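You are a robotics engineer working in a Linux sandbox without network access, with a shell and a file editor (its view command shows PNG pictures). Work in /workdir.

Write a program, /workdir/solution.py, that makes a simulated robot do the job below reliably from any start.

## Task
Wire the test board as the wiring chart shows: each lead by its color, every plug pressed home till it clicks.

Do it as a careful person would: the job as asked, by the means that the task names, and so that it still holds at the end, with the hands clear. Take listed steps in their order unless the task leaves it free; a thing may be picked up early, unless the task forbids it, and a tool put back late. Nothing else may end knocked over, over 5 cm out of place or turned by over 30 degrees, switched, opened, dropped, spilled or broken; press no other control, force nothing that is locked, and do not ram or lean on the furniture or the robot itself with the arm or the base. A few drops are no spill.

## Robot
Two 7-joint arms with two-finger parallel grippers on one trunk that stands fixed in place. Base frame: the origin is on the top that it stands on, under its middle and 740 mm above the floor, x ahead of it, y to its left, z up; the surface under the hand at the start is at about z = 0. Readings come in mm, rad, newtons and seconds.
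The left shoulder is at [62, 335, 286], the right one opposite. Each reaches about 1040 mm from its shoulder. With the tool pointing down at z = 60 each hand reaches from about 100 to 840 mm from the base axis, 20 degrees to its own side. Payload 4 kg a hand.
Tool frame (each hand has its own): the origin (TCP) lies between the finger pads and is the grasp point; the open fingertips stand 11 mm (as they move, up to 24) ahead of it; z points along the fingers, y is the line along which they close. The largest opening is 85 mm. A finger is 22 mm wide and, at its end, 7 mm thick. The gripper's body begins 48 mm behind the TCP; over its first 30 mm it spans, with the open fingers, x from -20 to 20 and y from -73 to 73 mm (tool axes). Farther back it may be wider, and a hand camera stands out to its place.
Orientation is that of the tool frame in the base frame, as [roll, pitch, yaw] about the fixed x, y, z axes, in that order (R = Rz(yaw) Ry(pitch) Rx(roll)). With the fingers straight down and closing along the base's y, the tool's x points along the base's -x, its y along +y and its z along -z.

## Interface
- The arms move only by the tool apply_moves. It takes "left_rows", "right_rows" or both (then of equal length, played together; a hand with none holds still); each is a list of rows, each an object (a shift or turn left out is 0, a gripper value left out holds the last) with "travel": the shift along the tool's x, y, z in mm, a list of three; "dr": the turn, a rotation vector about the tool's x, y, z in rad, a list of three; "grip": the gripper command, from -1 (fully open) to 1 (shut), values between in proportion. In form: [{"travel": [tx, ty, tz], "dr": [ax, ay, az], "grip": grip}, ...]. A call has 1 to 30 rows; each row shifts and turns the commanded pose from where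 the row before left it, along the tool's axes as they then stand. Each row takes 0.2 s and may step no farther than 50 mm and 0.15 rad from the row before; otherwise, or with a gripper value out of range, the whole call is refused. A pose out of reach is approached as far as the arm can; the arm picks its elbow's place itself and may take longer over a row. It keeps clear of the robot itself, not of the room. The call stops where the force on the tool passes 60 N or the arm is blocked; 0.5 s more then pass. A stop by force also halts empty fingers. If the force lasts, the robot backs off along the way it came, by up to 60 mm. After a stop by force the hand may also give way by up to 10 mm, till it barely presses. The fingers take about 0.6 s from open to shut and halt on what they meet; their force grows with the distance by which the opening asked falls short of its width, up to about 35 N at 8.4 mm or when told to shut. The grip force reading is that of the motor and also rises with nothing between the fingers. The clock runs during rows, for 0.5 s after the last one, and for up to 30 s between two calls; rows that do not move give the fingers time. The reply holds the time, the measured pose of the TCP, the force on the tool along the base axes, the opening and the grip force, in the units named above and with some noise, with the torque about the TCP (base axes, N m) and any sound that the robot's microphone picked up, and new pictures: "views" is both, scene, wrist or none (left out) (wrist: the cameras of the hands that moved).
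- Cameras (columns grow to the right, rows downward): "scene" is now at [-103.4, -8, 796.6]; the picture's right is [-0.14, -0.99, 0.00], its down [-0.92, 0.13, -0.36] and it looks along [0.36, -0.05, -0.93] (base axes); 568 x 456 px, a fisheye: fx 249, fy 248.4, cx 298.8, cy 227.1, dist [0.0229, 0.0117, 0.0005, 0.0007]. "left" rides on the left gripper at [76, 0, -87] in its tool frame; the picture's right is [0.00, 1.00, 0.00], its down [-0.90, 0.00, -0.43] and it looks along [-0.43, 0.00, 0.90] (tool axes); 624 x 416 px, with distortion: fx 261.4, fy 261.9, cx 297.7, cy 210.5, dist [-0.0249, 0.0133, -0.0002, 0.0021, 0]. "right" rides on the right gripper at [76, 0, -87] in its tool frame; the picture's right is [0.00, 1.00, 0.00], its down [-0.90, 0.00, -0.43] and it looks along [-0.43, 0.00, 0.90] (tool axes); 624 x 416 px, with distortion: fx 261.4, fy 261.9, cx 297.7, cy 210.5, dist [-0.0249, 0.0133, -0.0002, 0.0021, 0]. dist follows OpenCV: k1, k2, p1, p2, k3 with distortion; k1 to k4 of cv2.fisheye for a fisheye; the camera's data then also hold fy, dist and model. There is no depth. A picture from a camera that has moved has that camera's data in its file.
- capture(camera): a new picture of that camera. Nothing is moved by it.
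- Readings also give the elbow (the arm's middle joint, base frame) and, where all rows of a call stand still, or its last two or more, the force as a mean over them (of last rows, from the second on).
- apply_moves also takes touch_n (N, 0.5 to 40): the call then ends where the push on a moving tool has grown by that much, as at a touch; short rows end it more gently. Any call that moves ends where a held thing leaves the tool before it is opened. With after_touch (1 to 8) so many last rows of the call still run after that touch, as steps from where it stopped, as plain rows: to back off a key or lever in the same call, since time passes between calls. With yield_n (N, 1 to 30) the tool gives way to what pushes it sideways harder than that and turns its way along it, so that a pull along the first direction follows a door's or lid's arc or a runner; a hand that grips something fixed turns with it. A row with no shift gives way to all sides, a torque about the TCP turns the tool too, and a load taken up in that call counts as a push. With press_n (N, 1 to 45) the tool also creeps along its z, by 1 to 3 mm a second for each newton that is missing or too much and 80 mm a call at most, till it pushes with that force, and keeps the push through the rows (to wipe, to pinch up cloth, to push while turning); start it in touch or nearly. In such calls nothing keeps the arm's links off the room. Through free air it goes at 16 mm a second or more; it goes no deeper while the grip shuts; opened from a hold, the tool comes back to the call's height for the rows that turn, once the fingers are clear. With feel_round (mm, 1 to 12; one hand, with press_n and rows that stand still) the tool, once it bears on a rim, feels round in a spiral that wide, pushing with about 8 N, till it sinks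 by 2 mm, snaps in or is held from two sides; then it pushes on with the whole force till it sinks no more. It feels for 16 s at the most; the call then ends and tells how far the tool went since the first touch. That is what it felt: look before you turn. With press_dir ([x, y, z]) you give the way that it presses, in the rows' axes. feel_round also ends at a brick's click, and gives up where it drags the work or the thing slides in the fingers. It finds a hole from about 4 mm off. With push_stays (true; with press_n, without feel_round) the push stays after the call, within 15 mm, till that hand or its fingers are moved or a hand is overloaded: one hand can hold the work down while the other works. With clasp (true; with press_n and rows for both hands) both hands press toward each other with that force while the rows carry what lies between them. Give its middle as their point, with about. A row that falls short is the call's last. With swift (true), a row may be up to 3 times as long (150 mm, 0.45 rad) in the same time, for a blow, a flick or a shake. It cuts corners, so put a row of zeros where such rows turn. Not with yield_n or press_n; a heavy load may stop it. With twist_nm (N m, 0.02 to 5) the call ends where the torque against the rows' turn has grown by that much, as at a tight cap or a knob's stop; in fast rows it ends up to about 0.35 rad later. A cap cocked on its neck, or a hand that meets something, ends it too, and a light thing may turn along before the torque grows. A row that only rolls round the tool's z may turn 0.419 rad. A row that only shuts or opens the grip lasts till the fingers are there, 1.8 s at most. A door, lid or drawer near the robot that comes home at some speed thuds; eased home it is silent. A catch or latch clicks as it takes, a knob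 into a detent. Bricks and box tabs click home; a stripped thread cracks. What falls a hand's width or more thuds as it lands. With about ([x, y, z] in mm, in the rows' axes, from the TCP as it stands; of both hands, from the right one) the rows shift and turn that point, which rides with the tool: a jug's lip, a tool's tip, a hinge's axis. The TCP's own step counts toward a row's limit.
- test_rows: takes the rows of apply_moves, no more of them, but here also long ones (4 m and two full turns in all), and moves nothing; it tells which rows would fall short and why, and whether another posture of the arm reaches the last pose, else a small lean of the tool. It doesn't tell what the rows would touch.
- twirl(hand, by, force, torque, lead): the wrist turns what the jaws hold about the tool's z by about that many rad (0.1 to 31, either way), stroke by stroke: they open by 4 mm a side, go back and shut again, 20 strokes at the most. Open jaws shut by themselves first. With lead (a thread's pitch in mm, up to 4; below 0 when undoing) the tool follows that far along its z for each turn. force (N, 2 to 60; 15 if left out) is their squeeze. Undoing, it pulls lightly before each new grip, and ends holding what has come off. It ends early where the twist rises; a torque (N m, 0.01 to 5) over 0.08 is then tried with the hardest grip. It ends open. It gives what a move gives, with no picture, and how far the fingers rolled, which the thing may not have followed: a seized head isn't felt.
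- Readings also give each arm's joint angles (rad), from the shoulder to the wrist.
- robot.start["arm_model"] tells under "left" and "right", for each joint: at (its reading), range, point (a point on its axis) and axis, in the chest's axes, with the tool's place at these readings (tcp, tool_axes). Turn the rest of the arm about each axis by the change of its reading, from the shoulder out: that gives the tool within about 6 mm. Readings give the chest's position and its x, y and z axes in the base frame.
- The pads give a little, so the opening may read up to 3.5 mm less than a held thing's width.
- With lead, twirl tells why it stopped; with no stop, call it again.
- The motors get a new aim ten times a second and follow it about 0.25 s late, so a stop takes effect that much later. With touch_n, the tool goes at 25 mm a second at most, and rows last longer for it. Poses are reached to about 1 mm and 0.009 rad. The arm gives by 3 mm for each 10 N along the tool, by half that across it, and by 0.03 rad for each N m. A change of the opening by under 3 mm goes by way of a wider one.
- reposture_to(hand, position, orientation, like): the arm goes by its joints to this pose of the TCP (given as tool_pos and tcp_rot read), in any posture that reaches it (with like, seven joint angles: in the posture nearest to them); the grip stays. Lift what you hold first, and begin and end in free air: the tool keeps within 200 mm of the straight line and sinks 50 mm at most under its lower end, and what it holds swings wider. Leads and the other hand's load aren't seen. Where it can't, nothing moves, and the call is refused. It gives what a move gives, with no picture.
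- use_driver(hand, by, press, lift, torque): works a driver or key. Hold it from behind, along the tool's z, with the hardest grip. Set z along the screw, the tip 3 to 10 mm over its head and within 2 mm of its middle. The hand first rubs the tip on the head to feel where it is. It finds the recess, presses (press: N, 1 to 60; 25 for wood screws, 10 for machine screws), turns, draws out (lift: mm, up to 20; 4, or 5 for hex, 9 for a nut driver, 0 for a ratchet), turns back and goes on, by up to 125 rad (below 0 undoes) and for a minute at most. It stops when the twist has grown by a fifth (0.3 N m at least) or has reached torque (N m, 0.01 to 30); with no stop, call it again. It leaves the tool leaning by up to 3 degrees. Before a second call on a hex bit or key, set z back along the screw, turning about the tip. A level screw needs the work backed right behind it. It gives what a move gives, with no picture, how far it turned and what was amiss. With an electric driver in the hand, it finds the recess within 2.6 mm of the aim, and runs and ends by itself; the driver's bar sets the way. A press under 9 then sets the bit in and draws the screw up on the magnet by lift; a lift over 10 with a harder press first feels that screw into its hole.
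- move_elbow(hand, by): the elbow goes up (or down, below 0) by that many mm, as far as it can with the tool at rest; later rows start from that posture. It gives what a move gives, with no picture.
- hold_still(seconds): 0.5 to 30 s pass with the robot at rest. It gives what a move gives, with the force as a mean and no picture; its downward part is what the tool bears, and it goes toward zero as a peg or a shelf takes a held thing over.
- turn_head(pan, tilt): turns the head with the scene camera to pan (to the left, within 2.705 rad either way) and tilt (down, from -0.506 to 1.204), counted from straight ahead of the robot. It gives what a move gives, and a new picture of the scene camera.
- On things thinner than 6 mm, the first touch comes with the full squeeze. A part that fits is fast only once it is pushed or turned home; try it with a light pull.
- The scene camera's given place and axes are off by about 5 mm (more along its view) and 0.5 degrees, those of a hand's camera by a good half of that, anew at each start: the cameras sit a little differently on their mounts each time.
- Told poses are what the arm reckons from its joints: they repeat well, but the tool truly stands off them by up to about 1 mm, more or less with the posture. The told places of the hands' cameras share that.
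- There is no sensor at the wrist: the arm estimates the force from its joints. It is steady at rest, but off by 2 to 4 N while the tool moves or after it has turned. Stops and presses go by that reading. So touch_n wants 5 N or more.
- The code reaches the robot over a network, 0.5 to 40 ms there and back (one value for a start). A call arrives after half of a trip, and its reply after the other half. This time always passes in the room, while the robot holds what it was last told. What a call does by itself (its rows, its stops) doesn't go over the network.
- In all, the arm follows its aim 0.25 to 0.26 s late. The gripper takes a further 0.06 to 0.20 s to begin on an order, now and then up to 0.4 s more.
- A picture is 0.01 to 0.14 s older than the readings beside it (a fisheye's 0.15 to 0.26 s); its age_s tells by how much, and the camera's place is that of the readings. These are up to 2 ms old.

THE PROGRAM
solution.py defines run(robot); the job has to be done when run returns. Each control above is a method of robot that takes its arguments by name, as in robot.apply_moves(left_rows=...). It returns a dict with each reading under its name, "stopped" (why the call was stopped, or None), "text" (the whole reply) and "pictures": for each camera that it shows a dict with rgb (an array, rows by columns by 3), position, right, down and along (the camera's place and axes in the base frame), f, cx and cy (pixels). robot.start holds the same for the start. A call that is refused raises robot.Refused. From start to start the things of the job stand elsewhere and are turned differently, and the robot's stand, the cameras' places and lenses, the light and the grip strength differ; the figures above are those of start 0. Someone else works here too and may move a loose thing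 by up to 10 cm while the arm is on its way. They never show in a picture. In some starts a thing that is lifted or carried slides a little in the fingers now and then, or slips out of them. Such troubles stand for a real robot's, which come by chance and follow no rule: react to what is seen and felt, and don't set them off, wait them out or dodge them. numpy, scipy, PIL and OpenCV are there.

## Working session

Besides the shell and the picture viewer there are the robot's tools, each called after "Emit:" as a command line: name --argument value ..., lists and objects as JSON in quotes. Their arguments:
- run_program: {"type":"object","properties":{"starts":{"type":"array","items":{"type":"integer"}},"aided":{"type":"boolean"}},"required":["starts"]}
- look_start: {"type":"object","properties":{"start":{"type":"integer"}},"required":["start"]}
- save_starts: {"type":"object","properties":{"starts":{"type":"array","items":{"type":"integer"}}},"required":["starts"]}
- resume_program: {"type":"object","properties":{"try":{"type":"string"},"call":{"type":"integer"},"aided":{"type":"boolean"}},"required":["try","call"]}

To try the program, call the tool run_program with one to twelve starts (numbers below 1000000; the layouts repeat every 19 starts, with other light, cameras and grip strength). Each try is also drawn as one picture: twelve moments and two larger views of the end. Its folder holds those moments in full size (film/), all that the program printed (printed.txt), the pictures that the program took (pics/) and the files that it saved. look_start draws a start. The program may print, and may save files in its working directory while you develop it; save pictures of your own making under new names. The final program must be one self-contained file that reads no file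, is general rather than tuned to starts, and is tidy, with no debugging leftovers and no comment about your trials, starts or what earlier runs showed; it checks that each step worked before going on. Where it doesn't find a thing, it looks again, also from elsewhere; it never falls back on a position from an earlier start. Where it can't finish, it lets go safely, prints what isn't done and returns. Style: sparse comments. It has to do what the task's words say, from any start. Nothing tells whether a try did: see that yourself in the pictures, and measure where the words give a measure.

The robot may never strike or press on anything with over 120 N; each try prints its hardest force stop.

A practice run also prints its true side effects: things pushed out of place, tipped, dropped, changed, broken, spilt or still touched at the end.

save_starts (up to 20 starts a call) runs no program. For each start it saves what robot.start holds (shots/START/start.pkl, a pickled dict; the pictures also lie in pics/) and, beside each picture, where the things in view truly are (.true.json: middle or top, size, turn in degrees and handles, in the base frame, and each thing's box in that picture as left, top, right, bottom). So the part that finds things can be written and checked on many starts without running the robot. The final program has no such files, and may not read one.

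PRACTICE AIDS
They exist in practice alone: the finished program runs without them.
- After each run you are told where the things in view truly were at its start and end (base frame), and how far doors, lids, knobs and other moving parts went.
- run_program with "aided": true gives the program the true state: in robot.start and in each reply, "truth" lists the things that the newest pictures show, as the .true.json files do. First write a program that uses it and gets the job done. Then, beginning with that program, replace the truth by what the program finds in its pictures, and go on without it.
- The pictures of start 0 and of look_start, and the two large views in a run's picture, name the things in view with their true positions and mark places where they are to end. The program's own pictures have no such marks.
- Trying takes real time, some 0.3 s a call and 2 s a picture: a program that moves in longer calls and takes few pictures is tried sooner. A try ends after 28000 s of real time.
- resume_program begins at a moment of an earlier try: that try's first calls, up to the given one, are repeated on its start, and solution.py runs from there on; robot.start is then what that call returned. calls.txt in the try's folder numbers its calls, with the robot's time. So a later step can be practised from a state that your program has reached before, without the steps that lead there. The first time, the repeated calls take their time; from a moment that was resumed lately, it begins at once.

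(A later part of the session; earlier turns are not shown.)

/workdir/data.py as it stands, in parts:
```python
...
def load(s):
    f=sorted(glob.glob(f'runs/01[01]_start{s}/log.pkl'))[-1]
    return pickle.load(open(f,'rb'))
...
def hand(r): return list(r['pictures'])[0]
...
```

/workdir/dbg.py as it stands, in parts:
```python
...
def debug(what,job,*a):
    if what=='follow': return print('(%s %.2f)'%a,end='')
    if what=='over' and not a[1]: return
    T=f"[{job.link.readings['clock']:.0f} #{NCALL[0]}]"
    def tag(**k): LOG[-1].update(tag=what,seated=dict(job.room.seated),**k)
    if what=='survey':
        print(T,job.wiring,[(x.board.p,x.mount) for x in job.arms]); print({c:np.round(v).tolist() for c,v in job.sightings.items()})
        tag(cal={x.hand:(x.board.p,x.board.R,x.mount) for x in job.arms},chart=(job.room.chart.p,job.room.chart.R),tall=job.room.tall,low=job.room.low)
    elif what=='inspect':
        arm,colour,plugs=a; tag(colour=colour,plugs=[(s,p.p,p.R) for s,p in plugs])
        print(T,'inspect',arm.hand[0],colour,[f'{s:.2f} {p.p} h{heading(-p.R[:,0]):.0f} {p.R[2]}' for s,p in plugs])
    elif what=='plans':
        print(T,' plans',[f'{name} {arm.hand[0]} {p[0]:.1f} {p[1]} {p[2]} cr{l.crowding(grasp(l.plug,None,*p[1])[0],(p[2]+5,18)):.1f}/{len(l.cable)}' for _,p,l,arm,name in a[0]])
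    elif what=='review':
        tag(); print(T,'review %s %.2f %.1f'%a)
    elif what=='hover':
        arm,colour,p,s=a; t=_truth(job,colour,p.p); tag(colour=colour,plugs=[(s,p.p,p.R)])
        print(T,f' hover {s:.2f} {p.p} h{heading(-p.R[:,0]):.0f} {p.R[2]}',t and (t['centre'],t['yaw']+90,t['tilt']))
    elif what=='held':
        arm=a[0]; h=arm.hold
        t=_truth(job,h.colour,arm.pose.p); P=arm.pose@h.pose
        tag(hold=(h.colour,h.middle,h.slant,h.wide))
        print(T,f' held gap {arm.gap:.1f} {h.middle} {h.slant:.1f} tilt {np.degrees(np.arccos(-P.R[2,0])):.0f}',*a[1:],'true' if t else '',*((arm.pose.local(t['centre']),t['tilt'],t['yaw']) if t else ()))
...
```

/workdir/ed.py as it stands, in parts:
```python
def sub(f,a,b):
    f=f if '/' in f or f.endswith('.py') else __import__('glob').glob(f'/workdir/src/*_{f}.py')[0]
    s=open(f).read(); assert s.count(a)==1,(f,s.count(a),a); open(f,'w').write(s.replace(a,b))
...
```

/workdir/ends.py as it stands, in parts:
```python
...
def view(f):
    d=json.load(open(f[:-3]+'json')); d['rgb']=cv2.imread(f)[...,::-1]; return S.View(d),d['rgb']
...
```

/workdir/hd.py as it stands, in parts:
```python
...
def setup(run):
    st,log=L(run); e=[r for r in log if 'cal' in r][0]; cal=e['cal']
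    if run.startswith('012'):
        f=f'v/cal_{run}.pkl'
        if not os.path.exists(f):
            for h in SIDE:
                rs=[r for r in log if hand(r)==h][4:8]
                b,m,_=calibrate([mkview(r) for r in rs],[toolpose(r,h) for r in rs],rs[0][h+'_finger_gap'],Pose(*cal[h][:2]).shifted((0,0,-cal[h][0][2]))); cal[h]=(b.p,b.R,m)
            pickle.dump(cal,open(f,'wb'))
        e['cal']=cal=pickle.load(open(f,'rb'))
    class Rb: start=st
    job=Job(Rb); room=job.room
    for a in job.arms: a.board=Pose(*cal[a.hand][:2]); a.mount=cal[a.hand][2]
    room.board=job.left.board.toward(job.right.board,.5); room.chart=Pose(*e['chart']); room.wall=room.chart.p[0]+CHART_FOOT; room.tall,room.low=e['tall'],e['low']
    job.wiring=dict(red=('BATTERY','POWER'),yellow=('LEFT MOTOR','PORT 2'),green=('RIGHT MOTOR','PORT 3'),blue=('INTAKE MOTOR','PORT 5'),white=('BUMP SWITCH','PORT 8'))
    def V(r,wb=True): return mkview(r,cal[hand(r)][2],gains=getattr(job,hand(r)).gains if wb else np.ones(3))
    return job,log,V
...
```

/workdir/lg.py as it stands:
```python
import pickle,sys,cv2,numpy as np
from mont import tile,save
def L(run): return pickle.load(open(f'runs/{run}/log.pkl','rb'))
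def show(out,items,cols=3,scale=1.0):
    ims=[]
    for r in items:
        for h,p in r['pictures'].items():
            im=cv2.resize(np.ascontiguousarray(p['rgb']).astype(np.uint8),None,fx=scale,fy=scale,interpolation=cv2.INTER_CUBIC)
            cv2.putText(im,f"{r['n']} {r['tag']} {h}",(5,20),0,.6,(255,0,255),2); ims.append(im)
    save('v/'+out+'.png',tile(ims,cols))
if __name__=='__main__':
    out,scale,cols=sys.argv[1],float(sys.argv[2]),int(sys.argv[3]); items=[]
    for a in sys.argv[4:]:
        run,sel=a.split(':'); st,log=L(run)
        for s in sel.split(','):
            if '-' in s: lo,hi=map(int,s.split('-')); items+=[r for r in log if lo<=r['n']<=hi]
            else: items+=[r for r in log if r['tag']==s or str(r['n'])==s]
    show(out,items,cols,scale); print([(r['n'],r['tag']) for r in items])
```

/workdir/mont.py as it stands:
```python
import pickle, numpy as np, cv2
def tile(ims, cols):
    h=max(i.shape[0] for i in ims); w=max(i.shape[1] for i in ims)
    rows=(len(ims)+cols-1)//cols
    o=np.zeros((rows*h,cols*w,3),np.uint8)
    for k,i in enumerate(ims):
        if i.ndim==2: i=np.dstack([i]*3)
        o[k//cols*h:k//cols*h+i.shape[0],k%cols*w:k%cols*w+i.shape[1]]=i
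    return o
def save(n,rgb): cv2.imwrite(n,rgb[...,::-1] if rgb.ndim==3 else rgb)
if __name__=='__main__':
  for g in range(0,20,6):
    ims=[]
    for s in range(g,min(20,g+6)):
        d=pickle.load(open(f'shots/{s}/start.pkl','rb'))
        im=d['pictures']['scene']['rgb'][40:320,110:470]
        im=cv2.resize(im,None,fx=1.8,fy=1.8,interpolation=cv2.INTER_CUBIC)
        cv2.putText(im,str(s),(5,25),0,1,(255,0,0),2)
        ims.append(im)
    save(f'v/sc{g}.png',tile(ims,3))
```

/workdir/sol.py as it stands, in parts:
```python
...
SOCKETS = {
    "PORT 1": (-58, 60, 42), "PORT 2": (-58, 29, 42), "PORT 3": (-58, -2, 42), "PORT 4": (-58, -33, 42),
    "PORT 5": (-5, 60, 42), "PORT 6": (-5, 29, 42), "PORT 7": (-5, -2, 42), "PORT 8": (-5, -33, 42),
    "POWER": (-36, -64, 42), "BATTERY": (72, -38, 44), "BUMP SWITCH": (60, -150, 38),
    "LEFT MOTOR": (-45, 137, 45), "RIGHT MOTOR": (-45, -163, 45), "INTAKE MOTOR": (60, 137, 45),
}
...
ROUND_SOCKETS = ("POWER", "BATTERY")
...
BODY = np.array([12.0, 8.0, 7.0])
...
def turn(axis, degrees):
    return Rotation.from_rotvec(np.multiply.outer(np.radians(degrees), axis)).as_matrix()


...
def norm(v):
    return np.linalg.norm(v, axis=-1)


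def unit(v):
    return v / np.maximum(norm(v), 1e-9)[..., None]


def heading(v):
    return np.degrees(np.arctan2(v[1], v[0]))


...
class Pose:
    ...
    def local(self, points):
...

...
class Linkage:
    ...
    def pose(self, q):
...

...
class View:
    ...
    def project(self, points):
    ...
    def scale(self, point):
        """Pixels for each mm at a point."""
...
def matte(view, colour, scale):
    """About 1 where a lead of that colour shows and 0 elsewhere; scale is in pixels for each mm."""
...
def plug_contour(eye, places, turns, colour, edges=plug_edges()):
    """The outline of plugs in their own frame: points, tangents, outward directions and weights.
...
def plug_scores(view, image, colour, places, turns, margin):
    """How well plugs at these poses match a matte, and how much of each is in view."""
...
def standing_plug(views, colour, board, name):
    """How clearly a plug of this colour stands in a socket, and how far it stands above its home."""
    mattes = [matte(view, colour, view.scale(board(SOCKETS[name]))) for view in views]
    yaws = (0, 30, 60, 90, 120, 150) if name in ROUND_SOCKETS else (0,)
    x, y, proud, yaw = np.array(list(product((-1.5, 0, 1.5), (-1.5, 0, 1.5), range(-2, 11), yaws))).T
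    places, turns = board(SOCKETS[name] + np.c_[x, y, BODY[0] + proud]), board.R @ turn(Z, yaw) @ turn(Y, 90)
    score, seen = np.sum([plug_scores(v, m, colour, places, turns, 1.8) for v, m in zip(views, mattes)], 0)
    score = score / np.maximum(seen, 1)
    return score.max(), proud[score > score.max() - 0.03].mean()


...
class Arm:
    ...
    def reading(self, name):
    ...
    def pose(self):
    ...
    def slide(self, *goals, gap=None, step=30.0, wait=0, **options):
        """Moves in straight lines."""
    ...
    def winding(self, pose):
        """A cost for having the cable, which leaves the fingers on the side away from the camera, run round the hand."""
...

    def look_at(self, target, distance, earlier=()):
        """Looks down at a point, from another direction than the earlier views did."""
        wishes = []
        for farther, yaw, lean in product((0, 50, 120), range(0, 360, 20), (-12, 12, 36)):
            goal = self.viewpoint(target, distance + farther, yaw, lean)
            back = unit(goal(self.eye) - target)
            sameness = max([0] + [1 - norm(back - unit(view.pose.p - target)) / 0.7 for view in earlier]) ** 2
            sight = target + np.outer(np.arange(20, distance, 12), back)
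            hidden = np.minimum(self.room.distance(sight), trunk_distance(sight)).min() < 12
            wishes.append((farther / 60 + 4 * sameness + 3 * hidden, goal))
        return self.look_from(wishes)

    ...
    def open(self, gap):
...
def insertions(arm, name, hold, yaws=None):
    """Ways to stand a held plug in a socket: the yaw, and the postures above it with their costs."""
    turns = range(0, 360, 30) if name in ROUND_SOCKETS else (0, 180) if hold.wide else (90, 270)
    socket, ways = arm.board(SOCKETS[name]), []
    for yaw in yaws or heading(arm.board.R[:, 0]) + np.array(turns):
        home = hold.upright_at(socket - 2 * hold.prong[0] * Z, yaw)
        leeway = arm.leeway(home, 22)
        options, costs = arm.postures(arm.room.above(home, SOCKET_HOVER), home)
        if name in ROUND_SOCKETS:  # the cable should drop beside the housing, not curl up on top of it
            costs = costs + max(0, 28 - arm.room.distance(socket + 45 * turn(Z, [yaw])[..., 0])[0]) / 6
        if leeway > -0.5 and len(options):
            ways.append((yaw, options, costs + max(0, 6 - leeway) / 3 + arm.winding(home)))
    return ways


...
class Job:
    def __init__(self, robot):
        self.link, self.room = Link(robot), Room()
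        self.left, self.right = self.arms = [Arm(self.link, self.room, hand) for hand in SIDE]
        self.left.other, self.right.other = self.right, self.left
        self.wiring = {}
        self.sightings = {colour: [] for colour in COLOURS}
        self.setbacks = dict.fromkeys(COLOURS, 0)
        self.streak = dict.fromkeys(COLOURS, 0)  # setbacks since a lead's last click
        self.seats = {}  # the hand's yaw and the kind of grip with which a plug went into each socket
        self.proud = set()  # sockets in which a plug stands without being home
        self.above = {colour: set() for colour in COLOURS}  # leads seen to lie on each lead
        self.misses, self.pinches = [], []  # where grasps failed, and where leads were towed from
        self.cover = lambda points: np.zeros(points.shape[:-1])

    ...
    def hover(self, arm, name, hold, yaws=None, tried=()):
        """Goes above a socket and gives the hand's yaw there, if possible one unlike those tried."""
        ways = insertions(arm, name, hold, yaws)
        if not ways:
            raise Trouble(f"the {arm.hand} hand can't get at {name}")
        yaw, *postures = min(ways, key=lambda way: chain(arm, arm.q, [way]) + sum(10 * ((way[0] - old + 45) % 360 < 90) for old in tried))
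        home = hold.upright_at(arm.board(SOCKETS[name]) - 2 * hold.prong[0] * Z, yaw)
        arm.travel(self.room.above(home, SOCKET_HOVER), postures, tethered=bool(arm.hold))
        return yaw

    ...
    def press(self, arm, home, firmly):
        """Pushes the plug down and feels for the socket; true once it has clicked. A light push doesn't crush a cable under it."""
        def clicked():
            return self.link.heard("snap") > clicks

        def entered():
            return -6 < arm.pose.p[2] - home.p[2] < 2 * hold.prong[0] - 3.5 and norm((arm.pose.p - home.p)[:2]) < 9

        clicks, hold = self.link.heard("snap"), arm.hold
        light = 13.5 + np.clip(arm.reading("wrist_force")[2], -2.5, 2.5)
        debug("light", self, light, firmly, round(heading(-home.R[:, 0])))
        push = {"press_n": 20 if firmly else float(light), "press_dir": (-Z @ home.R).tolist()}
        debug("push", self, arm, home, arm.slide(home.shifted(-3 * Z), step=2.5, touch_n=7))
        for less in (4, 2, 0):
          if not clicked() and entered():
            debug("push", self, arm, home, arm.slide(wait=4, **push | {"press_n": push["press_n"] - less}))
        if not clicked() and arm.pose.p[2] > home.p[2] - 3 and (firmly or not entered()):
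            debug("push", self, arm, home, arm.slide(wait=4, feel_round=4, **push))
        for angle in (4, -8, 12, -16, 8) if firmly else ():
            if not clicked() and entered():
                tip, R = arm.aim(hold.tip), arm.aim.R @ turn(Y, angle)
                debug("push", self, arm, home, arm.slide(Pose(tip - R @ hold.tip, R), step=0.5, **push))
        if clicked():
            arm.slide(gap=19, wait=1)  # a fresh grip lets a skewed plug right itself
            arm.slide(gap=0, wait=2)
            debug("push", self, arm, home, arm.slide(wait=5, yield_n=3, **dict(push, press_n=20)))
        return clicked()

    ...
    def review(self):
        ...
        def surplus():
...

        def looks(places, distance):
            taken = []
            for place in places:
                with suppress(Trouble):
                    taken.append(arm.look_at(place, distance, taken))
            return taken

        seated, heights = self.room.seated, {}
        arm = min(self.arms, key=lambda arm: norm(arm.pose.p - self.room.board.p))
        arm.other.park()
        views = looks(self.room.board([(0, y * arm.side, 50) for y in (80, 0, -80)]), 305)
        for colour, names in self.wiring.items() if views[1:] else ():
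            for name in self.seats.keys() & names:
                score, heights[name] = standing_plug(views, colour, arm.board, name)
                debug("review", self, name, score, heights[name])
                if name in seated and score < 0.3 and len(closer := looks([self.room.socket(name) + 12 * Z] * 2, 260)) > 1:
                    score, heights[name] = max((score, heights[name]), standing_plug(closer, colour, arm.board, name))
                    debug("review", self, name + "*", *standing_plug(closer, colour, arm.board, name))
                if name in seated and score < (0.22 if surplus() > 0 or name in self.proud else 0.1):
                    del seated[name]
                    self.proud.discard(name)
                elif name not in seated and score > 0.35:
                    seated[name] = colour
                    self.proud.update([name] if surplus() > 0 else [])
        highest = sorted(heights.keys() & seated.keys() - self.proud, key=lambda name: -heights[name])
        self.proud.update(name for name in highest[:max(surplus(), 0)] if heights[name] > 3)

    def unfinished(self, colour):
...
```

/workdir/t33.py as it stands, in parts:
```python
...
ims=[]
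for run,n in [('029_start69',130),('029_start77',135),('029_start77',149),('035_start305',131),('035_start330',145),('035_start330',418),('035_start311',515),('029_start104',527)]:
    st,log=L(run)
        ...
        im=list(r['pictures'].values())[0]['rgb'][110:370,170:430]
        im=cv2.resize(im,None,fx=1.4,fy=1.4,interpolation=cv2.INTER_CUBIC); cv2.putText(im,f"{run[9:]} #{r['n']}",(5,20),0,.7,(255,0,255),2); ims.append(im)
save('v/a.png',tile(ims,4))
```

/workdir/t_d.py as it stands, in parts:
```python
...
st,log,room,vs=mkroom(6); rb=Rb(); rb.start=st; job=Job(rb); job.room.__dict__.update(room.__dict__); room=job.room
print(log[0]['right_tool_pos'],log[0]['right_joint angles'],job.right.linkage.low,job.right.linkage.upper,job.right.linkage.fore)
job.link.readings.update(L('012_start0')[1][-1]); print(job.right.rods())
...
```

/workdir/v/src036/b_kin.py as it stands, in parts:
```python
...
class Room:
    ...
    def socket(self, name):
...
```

View /workdir/v/a.png

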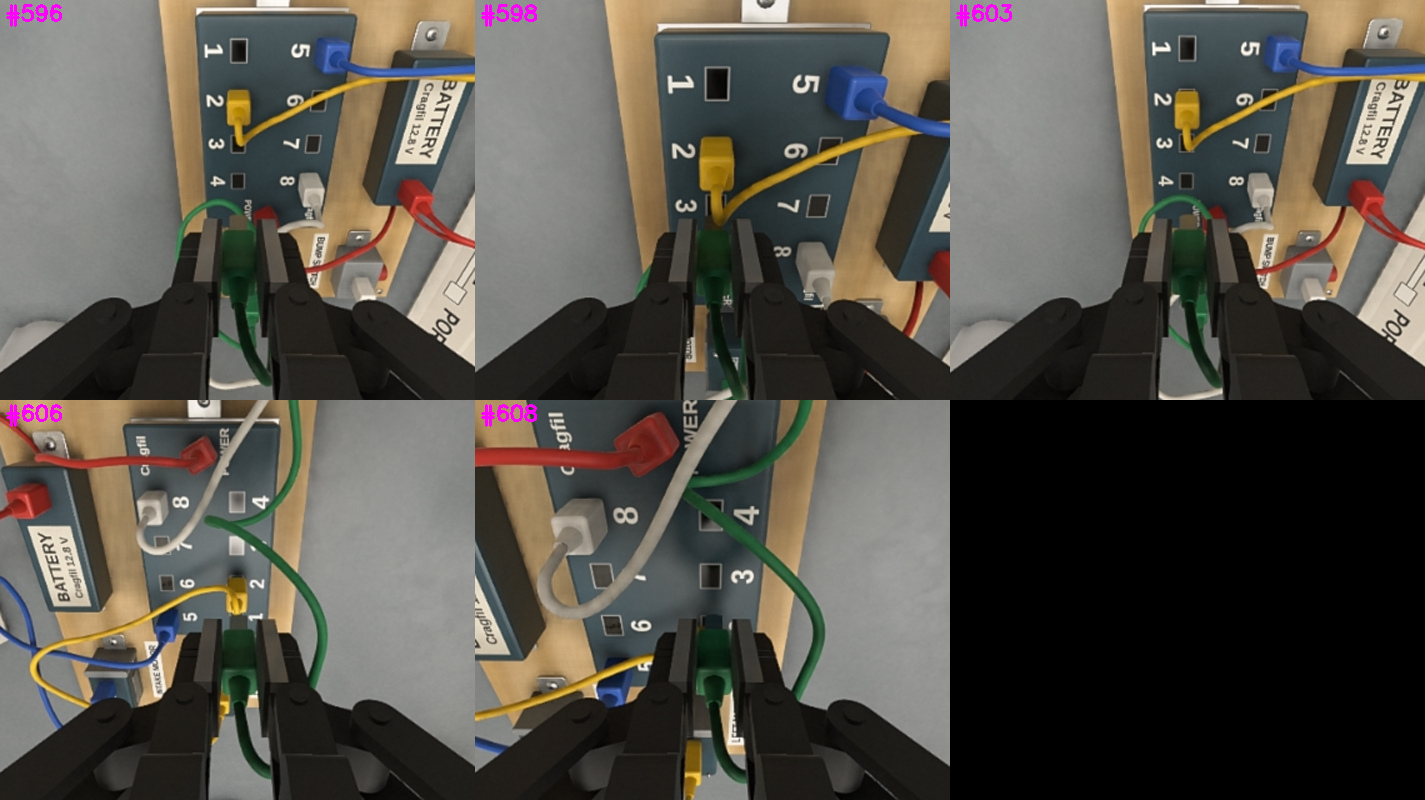

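```bash
cd /workdir; cat > t39.py <<'E'
from hd import *
import glob
out=[]
for run in sorted(sum((glob.glob('runs/'+a+'_*') for a in sys.argv[1:]),[])):
    run=run[5:]
    try: job,log,V=setup(run)
    except Exception as e: print(run,e); continue
    B=job.left.board; H={}
    for i,r in enumerate(log):
        if r['tag']=='review':
            rs=log[i-2:i+1]
            if any(x['tag'] for x in rs[:2]) or len({hand(x) for x in rs})>1: continue
            H={}
            for x in rs+log[i+1:i+2]:
              for t in x.get('truth',[]):
                if t['name'].endswith(' plug') and abs(t['tilt'])<25:
                    for name,at in SOCKETS.items():
                        d=B.local(t['centre'])-at
                        if norm(d[:2])<7 and d[2]<24: H[name]=(t['name'][:-5],int(t['centre'][2]-at[2]-12)+(name not in ROUND_SOCKETS),t['tilt'])
            out.append((run,r['n'],[V(x) for x in rs],getattr(job,hand(r)).board,H))
pickle.dump(out,open('v/rev.pkl','wb')); print(len(out))
E
python3 t39.py 028 029 035 044; cat > t40.py <<'E'
from hd import *
from collections import defaultdict
def test(fn):
    D=defaultdict(list)
    for run,n,views,board,H in pickle.load(open('v/rev.pkl','rb')):
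        for name,(c,h,tilt) in H.items():
            s,e=fn(views,c,board,name); D[c].append(e-h)
            if h>2 or e>3: print(f'{run[:3]}/{run[9:]} {name[:2]+name[-1]} {c[0]} +{h} est {e:.1f} s{s:.2f}',end='; ')
    print()
    for c,v in D.items(): print(c,len(v),np.round([np.mean(v),np.std(v),np.min(v),np.max(v)],1))
if __name__=='__main__': test(standing_plug)
E
python3 t40.py; sed -n '/^def plug_edges/,/^def standing_plug/p' src/d_plug.py | head -50
```

```text
77
028/117 RIR g +0 est 5.0 s0.61; 028/27 PO2 y +0 est 3.5 s0.89; 028/27 PO3 g +0 est 5.5 s0.76; 028/42 RIR g +0 est 4.0 s0.00; 028/42 BUH w +0 est 4.1 s0.00; 028/42 POR r +0 est 5.3 s0.14; 028/42 BAY r +0 est 8.6 s0.03; 028/42 RIR g +0 est 10.0 s0.32; 028/42 BUH w +0 est 4.0 s0.00; 028/42 POR r +0 est 9.5 s0.72; 028/42 BAY r +0 est 5.1 s0.71; 028/42 RIR g +0 est 7.4 s0.58; 028/42 PO8 w +0 est 3.2 s0.32; 028/50 BAY r +3 est 3.5 s0.67; 028/63 BAY r +1 est 7.0 s0.62; 028/63 PO3 g +0 est 3.2 s0.70; 028/69 LER y +2 est 6.2 s0.96; 028/69 PO2 y +1 est 3.3 s0.86; 028/94 BUH w +2 est 7.0 s0.57; 028/94 BAY r +1 est 4.0 s0.94; 028/94 PO3 g +0 est 3.5 s0.74; 028/94 PO8 w +3 est 1.0 s0.56; 028/94 PO3 g +0 est 3.2 s0.71; 028/94 PO8 w +3 est 0.3 s0.54; 028/94 PO8 w +3 est 1.5 s0.55; 029/41 PO3 g +0 est 8.5 s0.54; 029/69 PO2 y +0 est 3.4 s0.79; 029/82 POR r +1 est 5.8 s0.33; 029/82 PO3 g +0 est 5.0 s0.72; 035/305 LER y +1 est 3.5 s0.58; 035/305 BAY r +0 est 5.8 s0.57; 035/309 RIR g +0 est 4.0 s0.79; 035/309 POR r +0 est 4.8 s0.57; 035/310 POR r +0 est 5.5 s0.74; 035/310 PO3 g +0 est 7.7 s0.61; 035/311 LER y +0 est 6.5 s0.74; 035/311 PO2 y +2 est 3.8 s0.64; 035/311 PO2 y +2 est 4.5 s0.66; 035/330 BAY r +3 est 3.0 s0.78; 035/330 PO3 g +0 est 3.6 s0.82; 044/311 PO2 y +5 est 7.6 s0.69; 044/69 PO3 g +0 est 8.0 s0.71; 044/94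 LER y +0 est 5.0 s0.76; 
red 152 [ 0.4  1.8 -2.   9.5]
yellow 130 [ 1.2  1.2 -1.8  6.5]
green 125 [ 1.2  2.  -2.  10. ]
blue 113 [ 0.4  0.9 -1.5  2.5]
white 133 [-0.7  1.2 -2.7  5. ]
def plug_edges():
    """Points on the body's edges with each edge's direction and the normals of its two faces."""
    rows = []
    for along, one, two in ((X, Y, Z), (Y, X, Z), (Z, X, Y)):
        for a in (one, -one):
            for b in (two, -two):
                shares = (-0.75, -0.25, 0.25, 0.75) if along[0] else (-0.65, 0.65)
                rows += [((a + b + share * along) * BODY, along, a, b) for share in shares]
    return np.moveaxis(np.array(rows), 1, 0)


def plug_contour(eye, places, turns, colour, edges=plug_edges()):
    """The outline of plugs in their own frame: points, tangents, outward directions and weights.
    Of a white plug only the upper face stands out from the table."""
    points, tangents, a, b = edges
    eyes = np.einsum("ni,nij->nj", eye - places, turns)
    sight = unit(eyes[:, None] - points)
    across = np.cross(tangents, sight)
    if colour == "white":
        top = np.eye(3)[abs(turns[:, 2]).argmax(1)] * turns[:, 2]
        shows_a, shows_b, weights = top @ a.T > 0, top @ b.T > 0, 1 - a[:, 0]
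    else:
        shows_a, shows_b, weights = (sight * a).sum(-1) > 0, (sight * b).sum(-1) > 0, 1
    weights = weights * norm(across) * (shows_a != shows_b)
    outward = unit(across) * np.sign((across * np.where(shows_a[..., None], b, a)).sum(-1))[..., None]
    rounding = 1.3 * (abs(outward).sum(-1, keepdims=True) - 1)
    depth, radius = np.repeat([[-17.0, -19.5, -22.0, -27.0], [3.4, 3.0, 2.6, 2.0]], 2, 1)
    side = np.cross(X, unit(eyes))[:, None] * np.tile([1, -1], 4)[:, None]
    sleeve = depth[:, None] * X + radius[:, None] * unit(side)
    return (np.concatenate([points - rounding * outward, sleeve], 1), np.r_[tangents, [X] * 8],
            np.concatenate([outward, unit(side)], 1), np.concatenate([weights, 0.8 * norm(side) ** 2], 1))


def plug_scores(view, image, colour, places, turns, margin):
    """How well plugs at these poses match a matte, and how much of each is in view."""
    points, _, outward, weights = plug_contour(view.pose.p, places, turns, colour)
    inner, outer = (view.project(places[:, None] + (points + d * outward) @ turns.transpose(0, 2, 1)) for d in (-margin, margin))
    seen = weights * (np.minimum(sample(view.open, inner), sample(view.open, outer)) > 0.99)
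    contrast = np.minimum(sample(image, inner) - sample(image, outer), 0.8) / 0.8
    solid = np.minimum(sample(image, view.project(places)) / 0.5, 1)
    return solid * (seen * contrast).sum(1) / weights.sum(1), seen.sum(1) / weights.sum(1)


def fit_plug(views, mattes, colour, pose, prior, spans=(4, 3, 2, 1.5)):
    def misses(step):
        moved = pose.nudged(step)
        return np.concatenate([((view.project(moved(points)) - pixels) * normals).sum(1) * weights
                               for view, (points, pixels, normals, weights) in zip(views, steps)] + [prior(moved)])

    for span in spans:
```

```bash
cd /workdir && cat > t41.py <<'E'
from hd import *
from mont import tile,save
ims=[]
R=pickle.load(open('v/rev.pkl','rb'))
for key,name in [('044_start311','PORT 2'),('029_start41','PORT 3'),('044_start69','PORT 3'),('035_start310','PORT 3'),('035_start310','POWER'),('035_start311','LEFT MOTOR'),('044_start94','LEFT MOTOR'),('035_start305','BATTERY')]:
    run,n,views,board,H=[r for r in R if r[0]==key][-1]; c,h,_=H[name]
    for v in views:
        P=Pose(board(SOCKETS[name]+12*Z),board.R@turn(Y,90)); pts,_,_,w=plug_contour(v.pose.p,P.p[None],P.R[None],c)
        o=v.project(P.p[None])[0]; k=5
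        im=cv2.warpAffine(np.uint8(np.clip(v.rgb,0,255)),np.float32([[k,0,120-k*o[0]],[0,k,120-k*o[1]]]),(240,240),flags=cv2.INTER_CUBIC)
        for p in v.project(P(pts[0][w[0]>0])): cv2.circle(im,tuple(np.int32(np.clip((p-o)*k+120,-999,999)).tolist()),1,(255,0,255),-1)
        d=v.pose.p-P.p; cv2.putText(im,f'{run[9:]} +{h} a{np.degrees(np.arccos(unit(d)[2])):.0f} h{heading(d):.0f}',(3,16),0,.5,(0,255,255),1); ims.append(im)
save('v/a.png',tile(ims,6))
E
python3 t41.py
```

```text
(no output)
```

View /workdir/v/a.png

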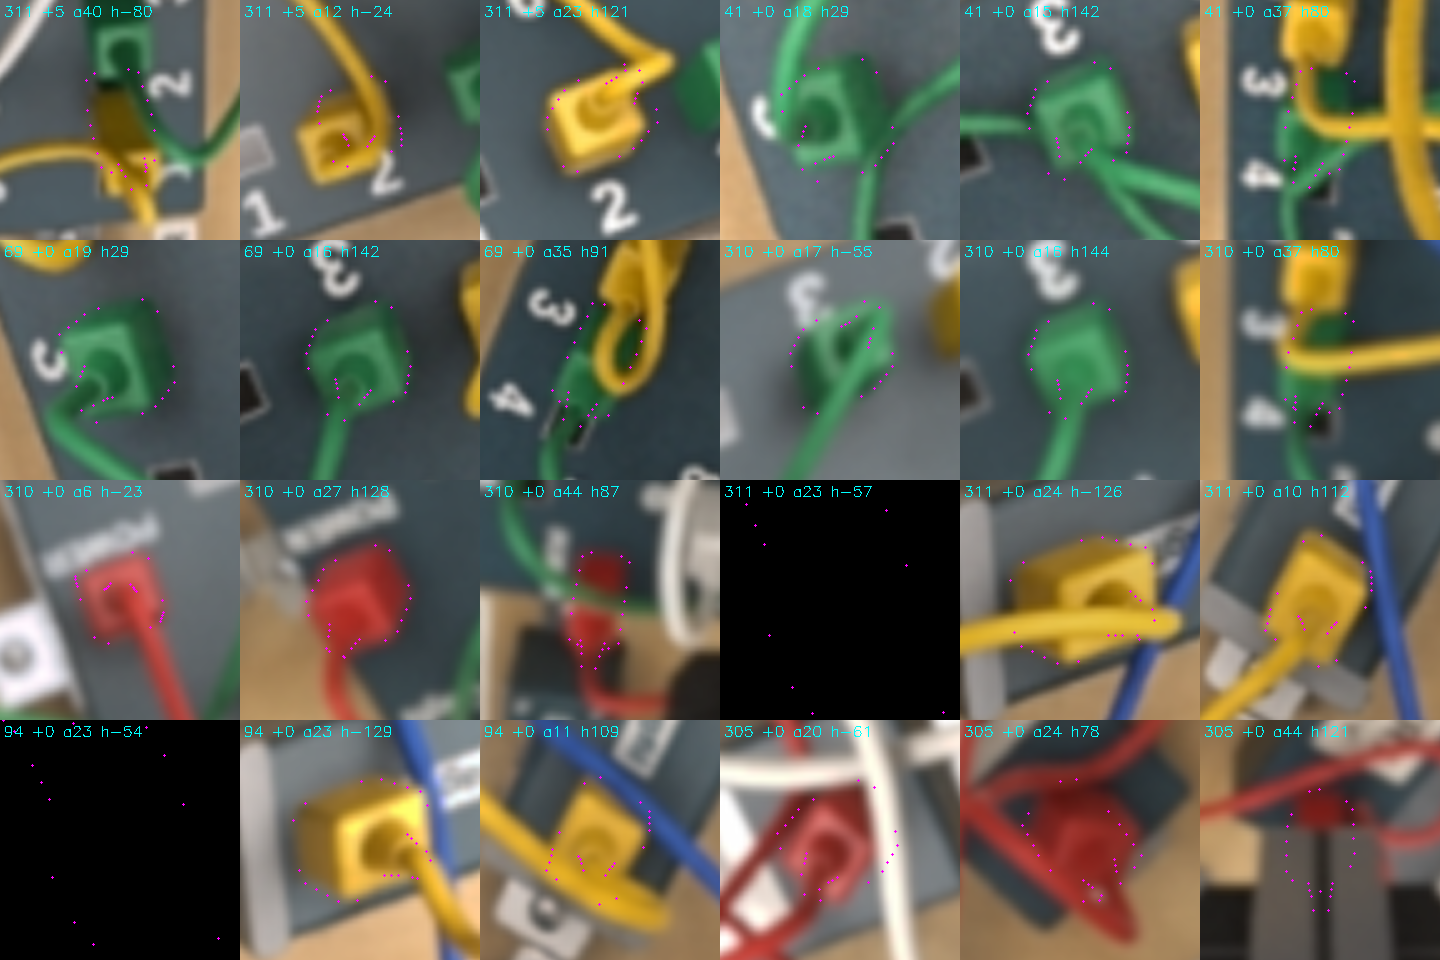

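```bash
cd /workdir && cat > t42.py <<'E'
from hd import *
from collections import defaultdict
def curve(views,colour,board,name,margin):
    mattes = [matte(view, colour, view.scale(board(SOCKETS[name]))) for view in views]
    yaws = (0, 30, 60, 90, 120, 150) if name in ROUND_SOCKETS else (0,)
    x, y, proud, yaw = np.array(list(product((-1.5, 0, 1.5), (-1.5, 0, 1.5), range(-7, 11), yaws))).T
    places, turns = board(SOCKETS[name] + np.c_[x, y, BODY[0] + proud]), board.R @ turn(Z, yaw) @ turn(Y, 90)
    score, seen = np.sum([plug_scores(v, m, colour, places, turns, margin) for v, m in zip(views, mattes)], 0)
    return np.c_[x,y,proud,score,seen]
C=[(run,name,c,h,[curve(views,c,board,name,m) for m in (1.8,)]) for run,n,views,board,H in pickle.load(open('v/rev.pkl','rb')) if run[:3]!='028' for name,(c,h,_) in H.items()]
pickle.dump(C,open('v/curves.pkl','wb'))
E
python3 t42.py; cat > t43.py <<'E'
import pickle,numpy as np
C=pickle.load(open('v/curves.pkl','rb'))
def ev(a,shift,pen):
    x,y,p,s,seen=a.T; p=p+shift; s=s/np.maximum(seen,1)-pen*(x*x+y*y)/2.25
    return s[(p>=4)&(p<=10)].max()-s[(p>=-2)&(p<=2)].max()
for pen in (0,0.02,0.05):
  for grp in (('red','yellow','green','blue'),('white',)):
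    neg=np.array([ev(a[0],0,pen) for r,n,c,h,a in C if h<2 and c in grp]); pos=np.array([ev(a[0],5-h,pen) for r,n,c,h,a in C if h<2 and c in grp])
    print(pen,grp[0],len(neg),' '.join(f'{t}: fp {(neg>t).sum()} miss {(pos<=t).mean():.2f} |' for t in (-0.03,0,0.02,0.04)),'top',np.sort(neg)[-3:].round(3),'med',np.median(neg).round(2),np.median(pos).round(2))
  print([(r[9:],h,round(ev(a[0],0,pen),3)) for r,n,c,h,a in C if h>=2])
E
python3 t43.py; grep -n -A8 "def headroom" src/*.py | cut -d- -f3-
```

```text
0 red 330 -0.03: fp 73 miss 0.01 | 0: fp 17 miss 0.06 | 0.02: fp 11 miss 0.15 | 0.04: fp 7 miss 0.27 | top [0.114 0.12  0.148] med -0.07 0.07
0 white 85 -0.03: fp 0 miss 0.15 | 0: fp 0 miss 0.35 | 0.02: fp 0 miss 0.53 | 0.04: fp 0 miss 0.71 | top [-0.095 -0.078 -0.06 ] med -0.26 0.02
[('69', 2, np.float64(-0.005)), ('77', 2, np.float64(-0.017)), ('311', 2, np.float64(0.005)), ('311', 2, np.float64(0.019)), ('330', 3, np.float64(0.003)), ('311', 5, np.float64(0.07))]
0.02 red 330 -0.03: fp 61 miss 0.01 | 0: fp 18 miss 0.04 | 0.02: fp 9 miss 0.11 | 0.04: fp 7 miss 0.21 | top [0.074 0.12  0.148] med -0.08 0.08
0.02 white 85 -0.03: fp 0 miss 0.19 | 0: fp 0 miss 0.42 | 0.02: fp 0 miss 0.65 | 0.04: fp 0 miss 0.78 | top [-0.127 -0.086 -0.08 ] med -0.28 0.01
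[('69', 2, np.float64(-0.005)), ('77', 2, np.float64(0.0)), ('311', 2, np.float64(0.005)), ('311', 2, np.float64(0.019)), ('330', 3, np.float64(0.003)), ('311', 5, np.float64(0.07))]
0.05 red 330 -0.03: fp 50 miss 0.01 | 0: fp 19 miss 0.04 | 0.02: fp 12 miss 0.11 | 0.04: fp 6 miss 0.20 | top [0.067 0.12  0.122] med -0.09 0.09
0.05 white 85 -0.03: fp 0 miss 0.27 | 0: fp 0 miss 0.53 | 0.02: fp 0 miss 0.66 | 0.04: fp 0 miss 0.79 | top [-0.131 -0.114 -0.11 ] med -0.31 -0.01
[('69', 2, np.float64(-0.014)), ('77', 2, np.float64(0.0)), ('311', 2, np.float64(0.035)), ('311', 2, np.float64(0.019)), ('330', 3, np.float64(0.003)), ('311', 5, np.float64(0.07))]
src/b_kin.py:186:    def headroom(self, points):
        return points[..., 2] - self.ceiling(points)

    def above(self, pose, rise):
        """A pose over this one at which the hand and a held plug are clear of the leads."""
        return pose.shifted(max(rise, 46 - self.headroom(pose.p)) * Z)
```

```bash
cd /workdir && sed -n 150,185p src/b_kin.py; python3 - <<'E'
from ed import sub
sub('job','''        light = 13.5 + np.clip(arm.reading("wrist_force")[2], -2.5, 2.5)
        debug("light", self, light, firmly, round(heading(-home.R[:, 0])))
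        push = {"press_n": 20 if firmly else float(light), "press_dir": (-Z @ home.R).tolist()}
''','''        debug("light", self, 17, firmly, round(heading(-home.R[:, 0])))
        push = {"press_n": 20 if firmly else 17, "press_dir": (-Z @ home.R).tolist()}
''')
sub('job','''        for less in (4, 2, 0):
          if not clicked() and entered():
            debug("push", self, arm, home, arm.slide(wait=4, **push | {"press_n": push["press_n"] - less}))
''','''        if not clicked() and entered():
            debug("push", self, arm, home, arm.slide(wait=8, **push))
''')
sub('job','''arm.slide(wait=4, feel_round=4, **push))
        for angle in (4, -8, 12, -16, 8) if firmly else ():
''','''arm.slide(wait=4, feel_round=4, **push))
        for angle in (4, -8, 12, -16, 8) if firmly else (0,):
''')
sub('job','''arm.slide(Pose(tip - R @ hold.tip, R), step=0.5, **push))''','''arm.slide(Pose(tip - R @ hold.tip, R), step=0.5, wait=3, **push))''')
sub('job','''sum(10 * ((way[0]''','''sum(4 * ((way[0]''')
sub('plan','''costs + max(0, 6 - leeway) / 3 + arm.winding(home)''','''costs + max(0, 6 - leeway) ** 2 / 8 + arm.winding(home)''')
sub('plug','''and how far it stands above its home."""''','''and how much better it matches there raised than pressed home."""''')
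sub('plug','''proud[score > score.max() - 0.03].mean()''','''score[proud > 3].max() - score[proud < 3].max()''')
sub('arm','''    def look_at(self, target, distance, earlier=()):''','''    def look_at(self, target, distance, earlier=(), leans=(-12, 12, 36)):''')
sub('arm','''range(0, 360, 20), (-12, 12, 36)):''','''range(0, 360, 20), leans):''')
sub('job','''        def looks(places, distance):''','''        def looks(places, distance, **options):''')
sub('job','''arm.look_at(place, distance, taken))''','''arm.look_at(place, distance, taken, **options))''')
sub('job','''        seated, heights = self.room.seated, {}''','''        seated, raised = self.room.seated, {}''')
sub('job','''                score, heights[name] = standing_plug(views, colour, arm.board, name)
                debug("review", self, name, score, heights[name])
                if name in seated and score < 0.3 and len(closer := looks([self.room.socket(name) + 12 * Z] * 2, 260)) > 1:
                    score, heights[name] = max((score, heights[name]), standing_plug(closer, colour, arm.board, name))
                    debug("review", self, name + "*", *standing_plug(closer, colour, arm.board, name))
''','''                score, raised[name] = standing_plug(views, colour, arm.board, name)
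                debug("review", self, name, score, raised[name])
                if name in seated and (score < 0.3 or raised[name] > -0.015 or debug("more", self, name)):
                    oblique = looks([self.room.socket(name) + 12 * Z] * 3, 260, leans=(-28, 48))
                    second, raised[name] = standing_plug(oblique if oblique[1:] else oblique + views, colour, arm.board, name)
                    debug("review", self, name + "*", second, raised[name])
                    score = max(score, second)
''')
sub('job','''        highest = sorted(heights.keys() & seated.keys() - self.proud, key=lambda name: -heights[name])
        self.proud.update(name for name in highest[:max(surplus(), 0)] if heights[name] > 3)
''','''        for name in sorted(raised.keys() & seated.keys() - self.proud, key=lambda name: -raised[name]):
            if raised[name] > 0 and surplus() > 0 or raised[name] > 0.05 and name not in self.doubted:
                self.proud.add(name)
                self.doubted.add(name)
''')
sub('job','''        self.proud = set()  # sockets in which a plug stands without being home
''','''        self.proud, self.doubted = set(), set()  # sockets in which a plug stands without being home, and all that ever seemed so
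''')
sub('dbg.py',"'review %s %.2f %.1f'%a","'review %s %.2f %.3f'%a")
sub('dbg.py',"    if what=='over' and","    if what=='more': return np.random.rand()<0.25\n    if what=='over' and")
E
f(){ awk -v a=$2 -v b=$3 'match($0,/#[0-9]+/){n=substr($0,RSTART+1,RLENGTH-1)+0} n>=a&&n<=b' runs/044_start$1/printed.txt | tr -s ' ' | cut -c1-170; }; f 91 498 521; sed -n 508,518p runs/044_start91/calls.txt | tr '\n' ';'
```

```text
    def clutter_distance(self, points):
        return self.plan_distance(self.low, self.LOW, points)

    def socket(self, name):
        return self.board(SOCKETS[name])

    def board_distance(self, points):
        local = self.board.local(points)
        return np.minimum(housing_distance(local), box_distance(points, self.board, BOARD_SIZE * (0.5, 0.5, 1)))

    def chart_distance(self, points):
        local = self.chart.local(points)
        x, y, z = np.moveaxis(local, -1, 0)
        return np.max([abs(y) - CHART_SIZE[0] / 2, -local @ turn(Y, CHART_LEAN)[:, 0], z - self.TALL, x - CHART_FOOT], 0)

    def distance(self, points):
        """To the nearest thing that stands on the table or behind it."""
        if self.board is None:
            return points[..., 2] - self.TALL
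        wall = self.chart.p[0] + CHART_FOOT - points[..., 0]
        near = [wall, self.board_distance(points), self.chart_distance(points) - 4, self.plan_distance(self.tall, self.TALL, points)]
        for name in self.seated:
            near.append(box_distance(points, Pose(self.socket(name), self.board.R), (BODY[2], BODY[1], 2 * BODY[0])))
            near.append(rod_distance(points, self.socket(name), self.socket(name) + 38 * Z) - 3)
        return np.min(near, 0)

    def ceiling(self, points):
        """The height up to which leads may lie or arch at these places."""
        heights = [np.full(points.shape[:-1], 45.0)]
        if self.board is not None:
            heights.append(70 - np.maximum(self.board_distance(points * (1, 1, 0)), 0))
        for name in self.seated:
            heights.append(np.interp(norm((points - self.socket(name))[..., :2]), (110, 240), (135, 45)))
        return np.max(heights, 0)

[959 #499] inspect r green []
[965 #501] inspect r green ['0.89 [235.5 -43.2 8.8] h-79 [-0.1 0.1 1. ]']
[965 #501] plans []
[965 #501] tow right 0.8 [235.5 -43.2 36.1] 30 [ 0. 0. -1.] [-0.6 0.6 7.3]
([-0.1 0.3 1. ] 0.86)[981 #509] pinched [0.9 1.5 2.9] 8.0 
The green lead: it is caught on something.
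[996 #519] inspect r green []
[1001 #521] inspect r green ['0.91 [236.4 -43.1 9.6] h-86 [-0.2 0. 1. ]', '0.42 [351. -83.9 29. ] h173 [-0.7 -0. 0.7]']
[1001 #521] plans []
[1001 #521] tow right 1.4 [240.2 -71. 35.9] 24 [ 0. 0. -1.] [-28.8 -1.7 0.3]
508 980.2 s apply_moves;509 980.9 s apply_moves;510 982.4 s apply_moves;511 983.6 s apply_moves;512 985.1 s apply_moves;513 986.2 s apply_moves;514 987.2 s apply_moves;515 988.7 s apply_moves;516 991.6 s apply_moves;517 992.9 s apply_moves;518 994.8 s reposture_to;
```

```bash
cd /workdir && python3 - <<'E'
from hd import *
from mont import tile,save
ims=[]
for run,ns in (('044_start91',range(502,510)),('044_start27',range(305,314))):
  st,log=L(run)
  for r in [r for r in log if r['n'] in ns]:
    im=list(r['pictures'].values())[0]['rgb'][110:370,140:460]
    im=cv2.resize(im,None,fx=1.4,fy=1.4,interpolation=cv2.INTER_CUBIC); cv2.putText(im,f"{run[9:]} #{r['n']}",(5,20),0,.7,(255,0,255),2); ims.append(im)
    print(r['n'],r['right_tool_pos'],r['right_wrist_force'],r['right_finger_gap'],[(t['centre'],t['yaw'],t['tilt']) for t in r['truth'] if t['name'].endswith('plug') and norm(np.subtract(t['centre'],r['right_tool_pos'])[:2])<50])
save('v/a.png',tile(ims,3))
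E
```

```text
504 [234.9, -43.3, 71.2] [-2.6, -2.6, 0.3] 30.0 [([236.0, -42.0, 11.0], 12.0, 90)]
509 [236.3, -41.6, 39.0] [0.6, 1.3, 12.2] 8.0 [([236.0, -42.0, 10.0], 11.0, 90)]
309 [227.7, -205.9, 31.2] [-0.4, -1.3, 1.0] 20.0 [([195.0, -186.0, 9.0], -121.0, 98), ([233.0, -202.0, 12.0], 113.0, 99)]
313 [227.7, -206.2, 96.1] [-0.3, 1.8, 0.1] 16.0 [([194.0, -189.0, 7.0], -119.0, 90), ([235.0, -203.0, 73.0], 113.0, 109)]
```

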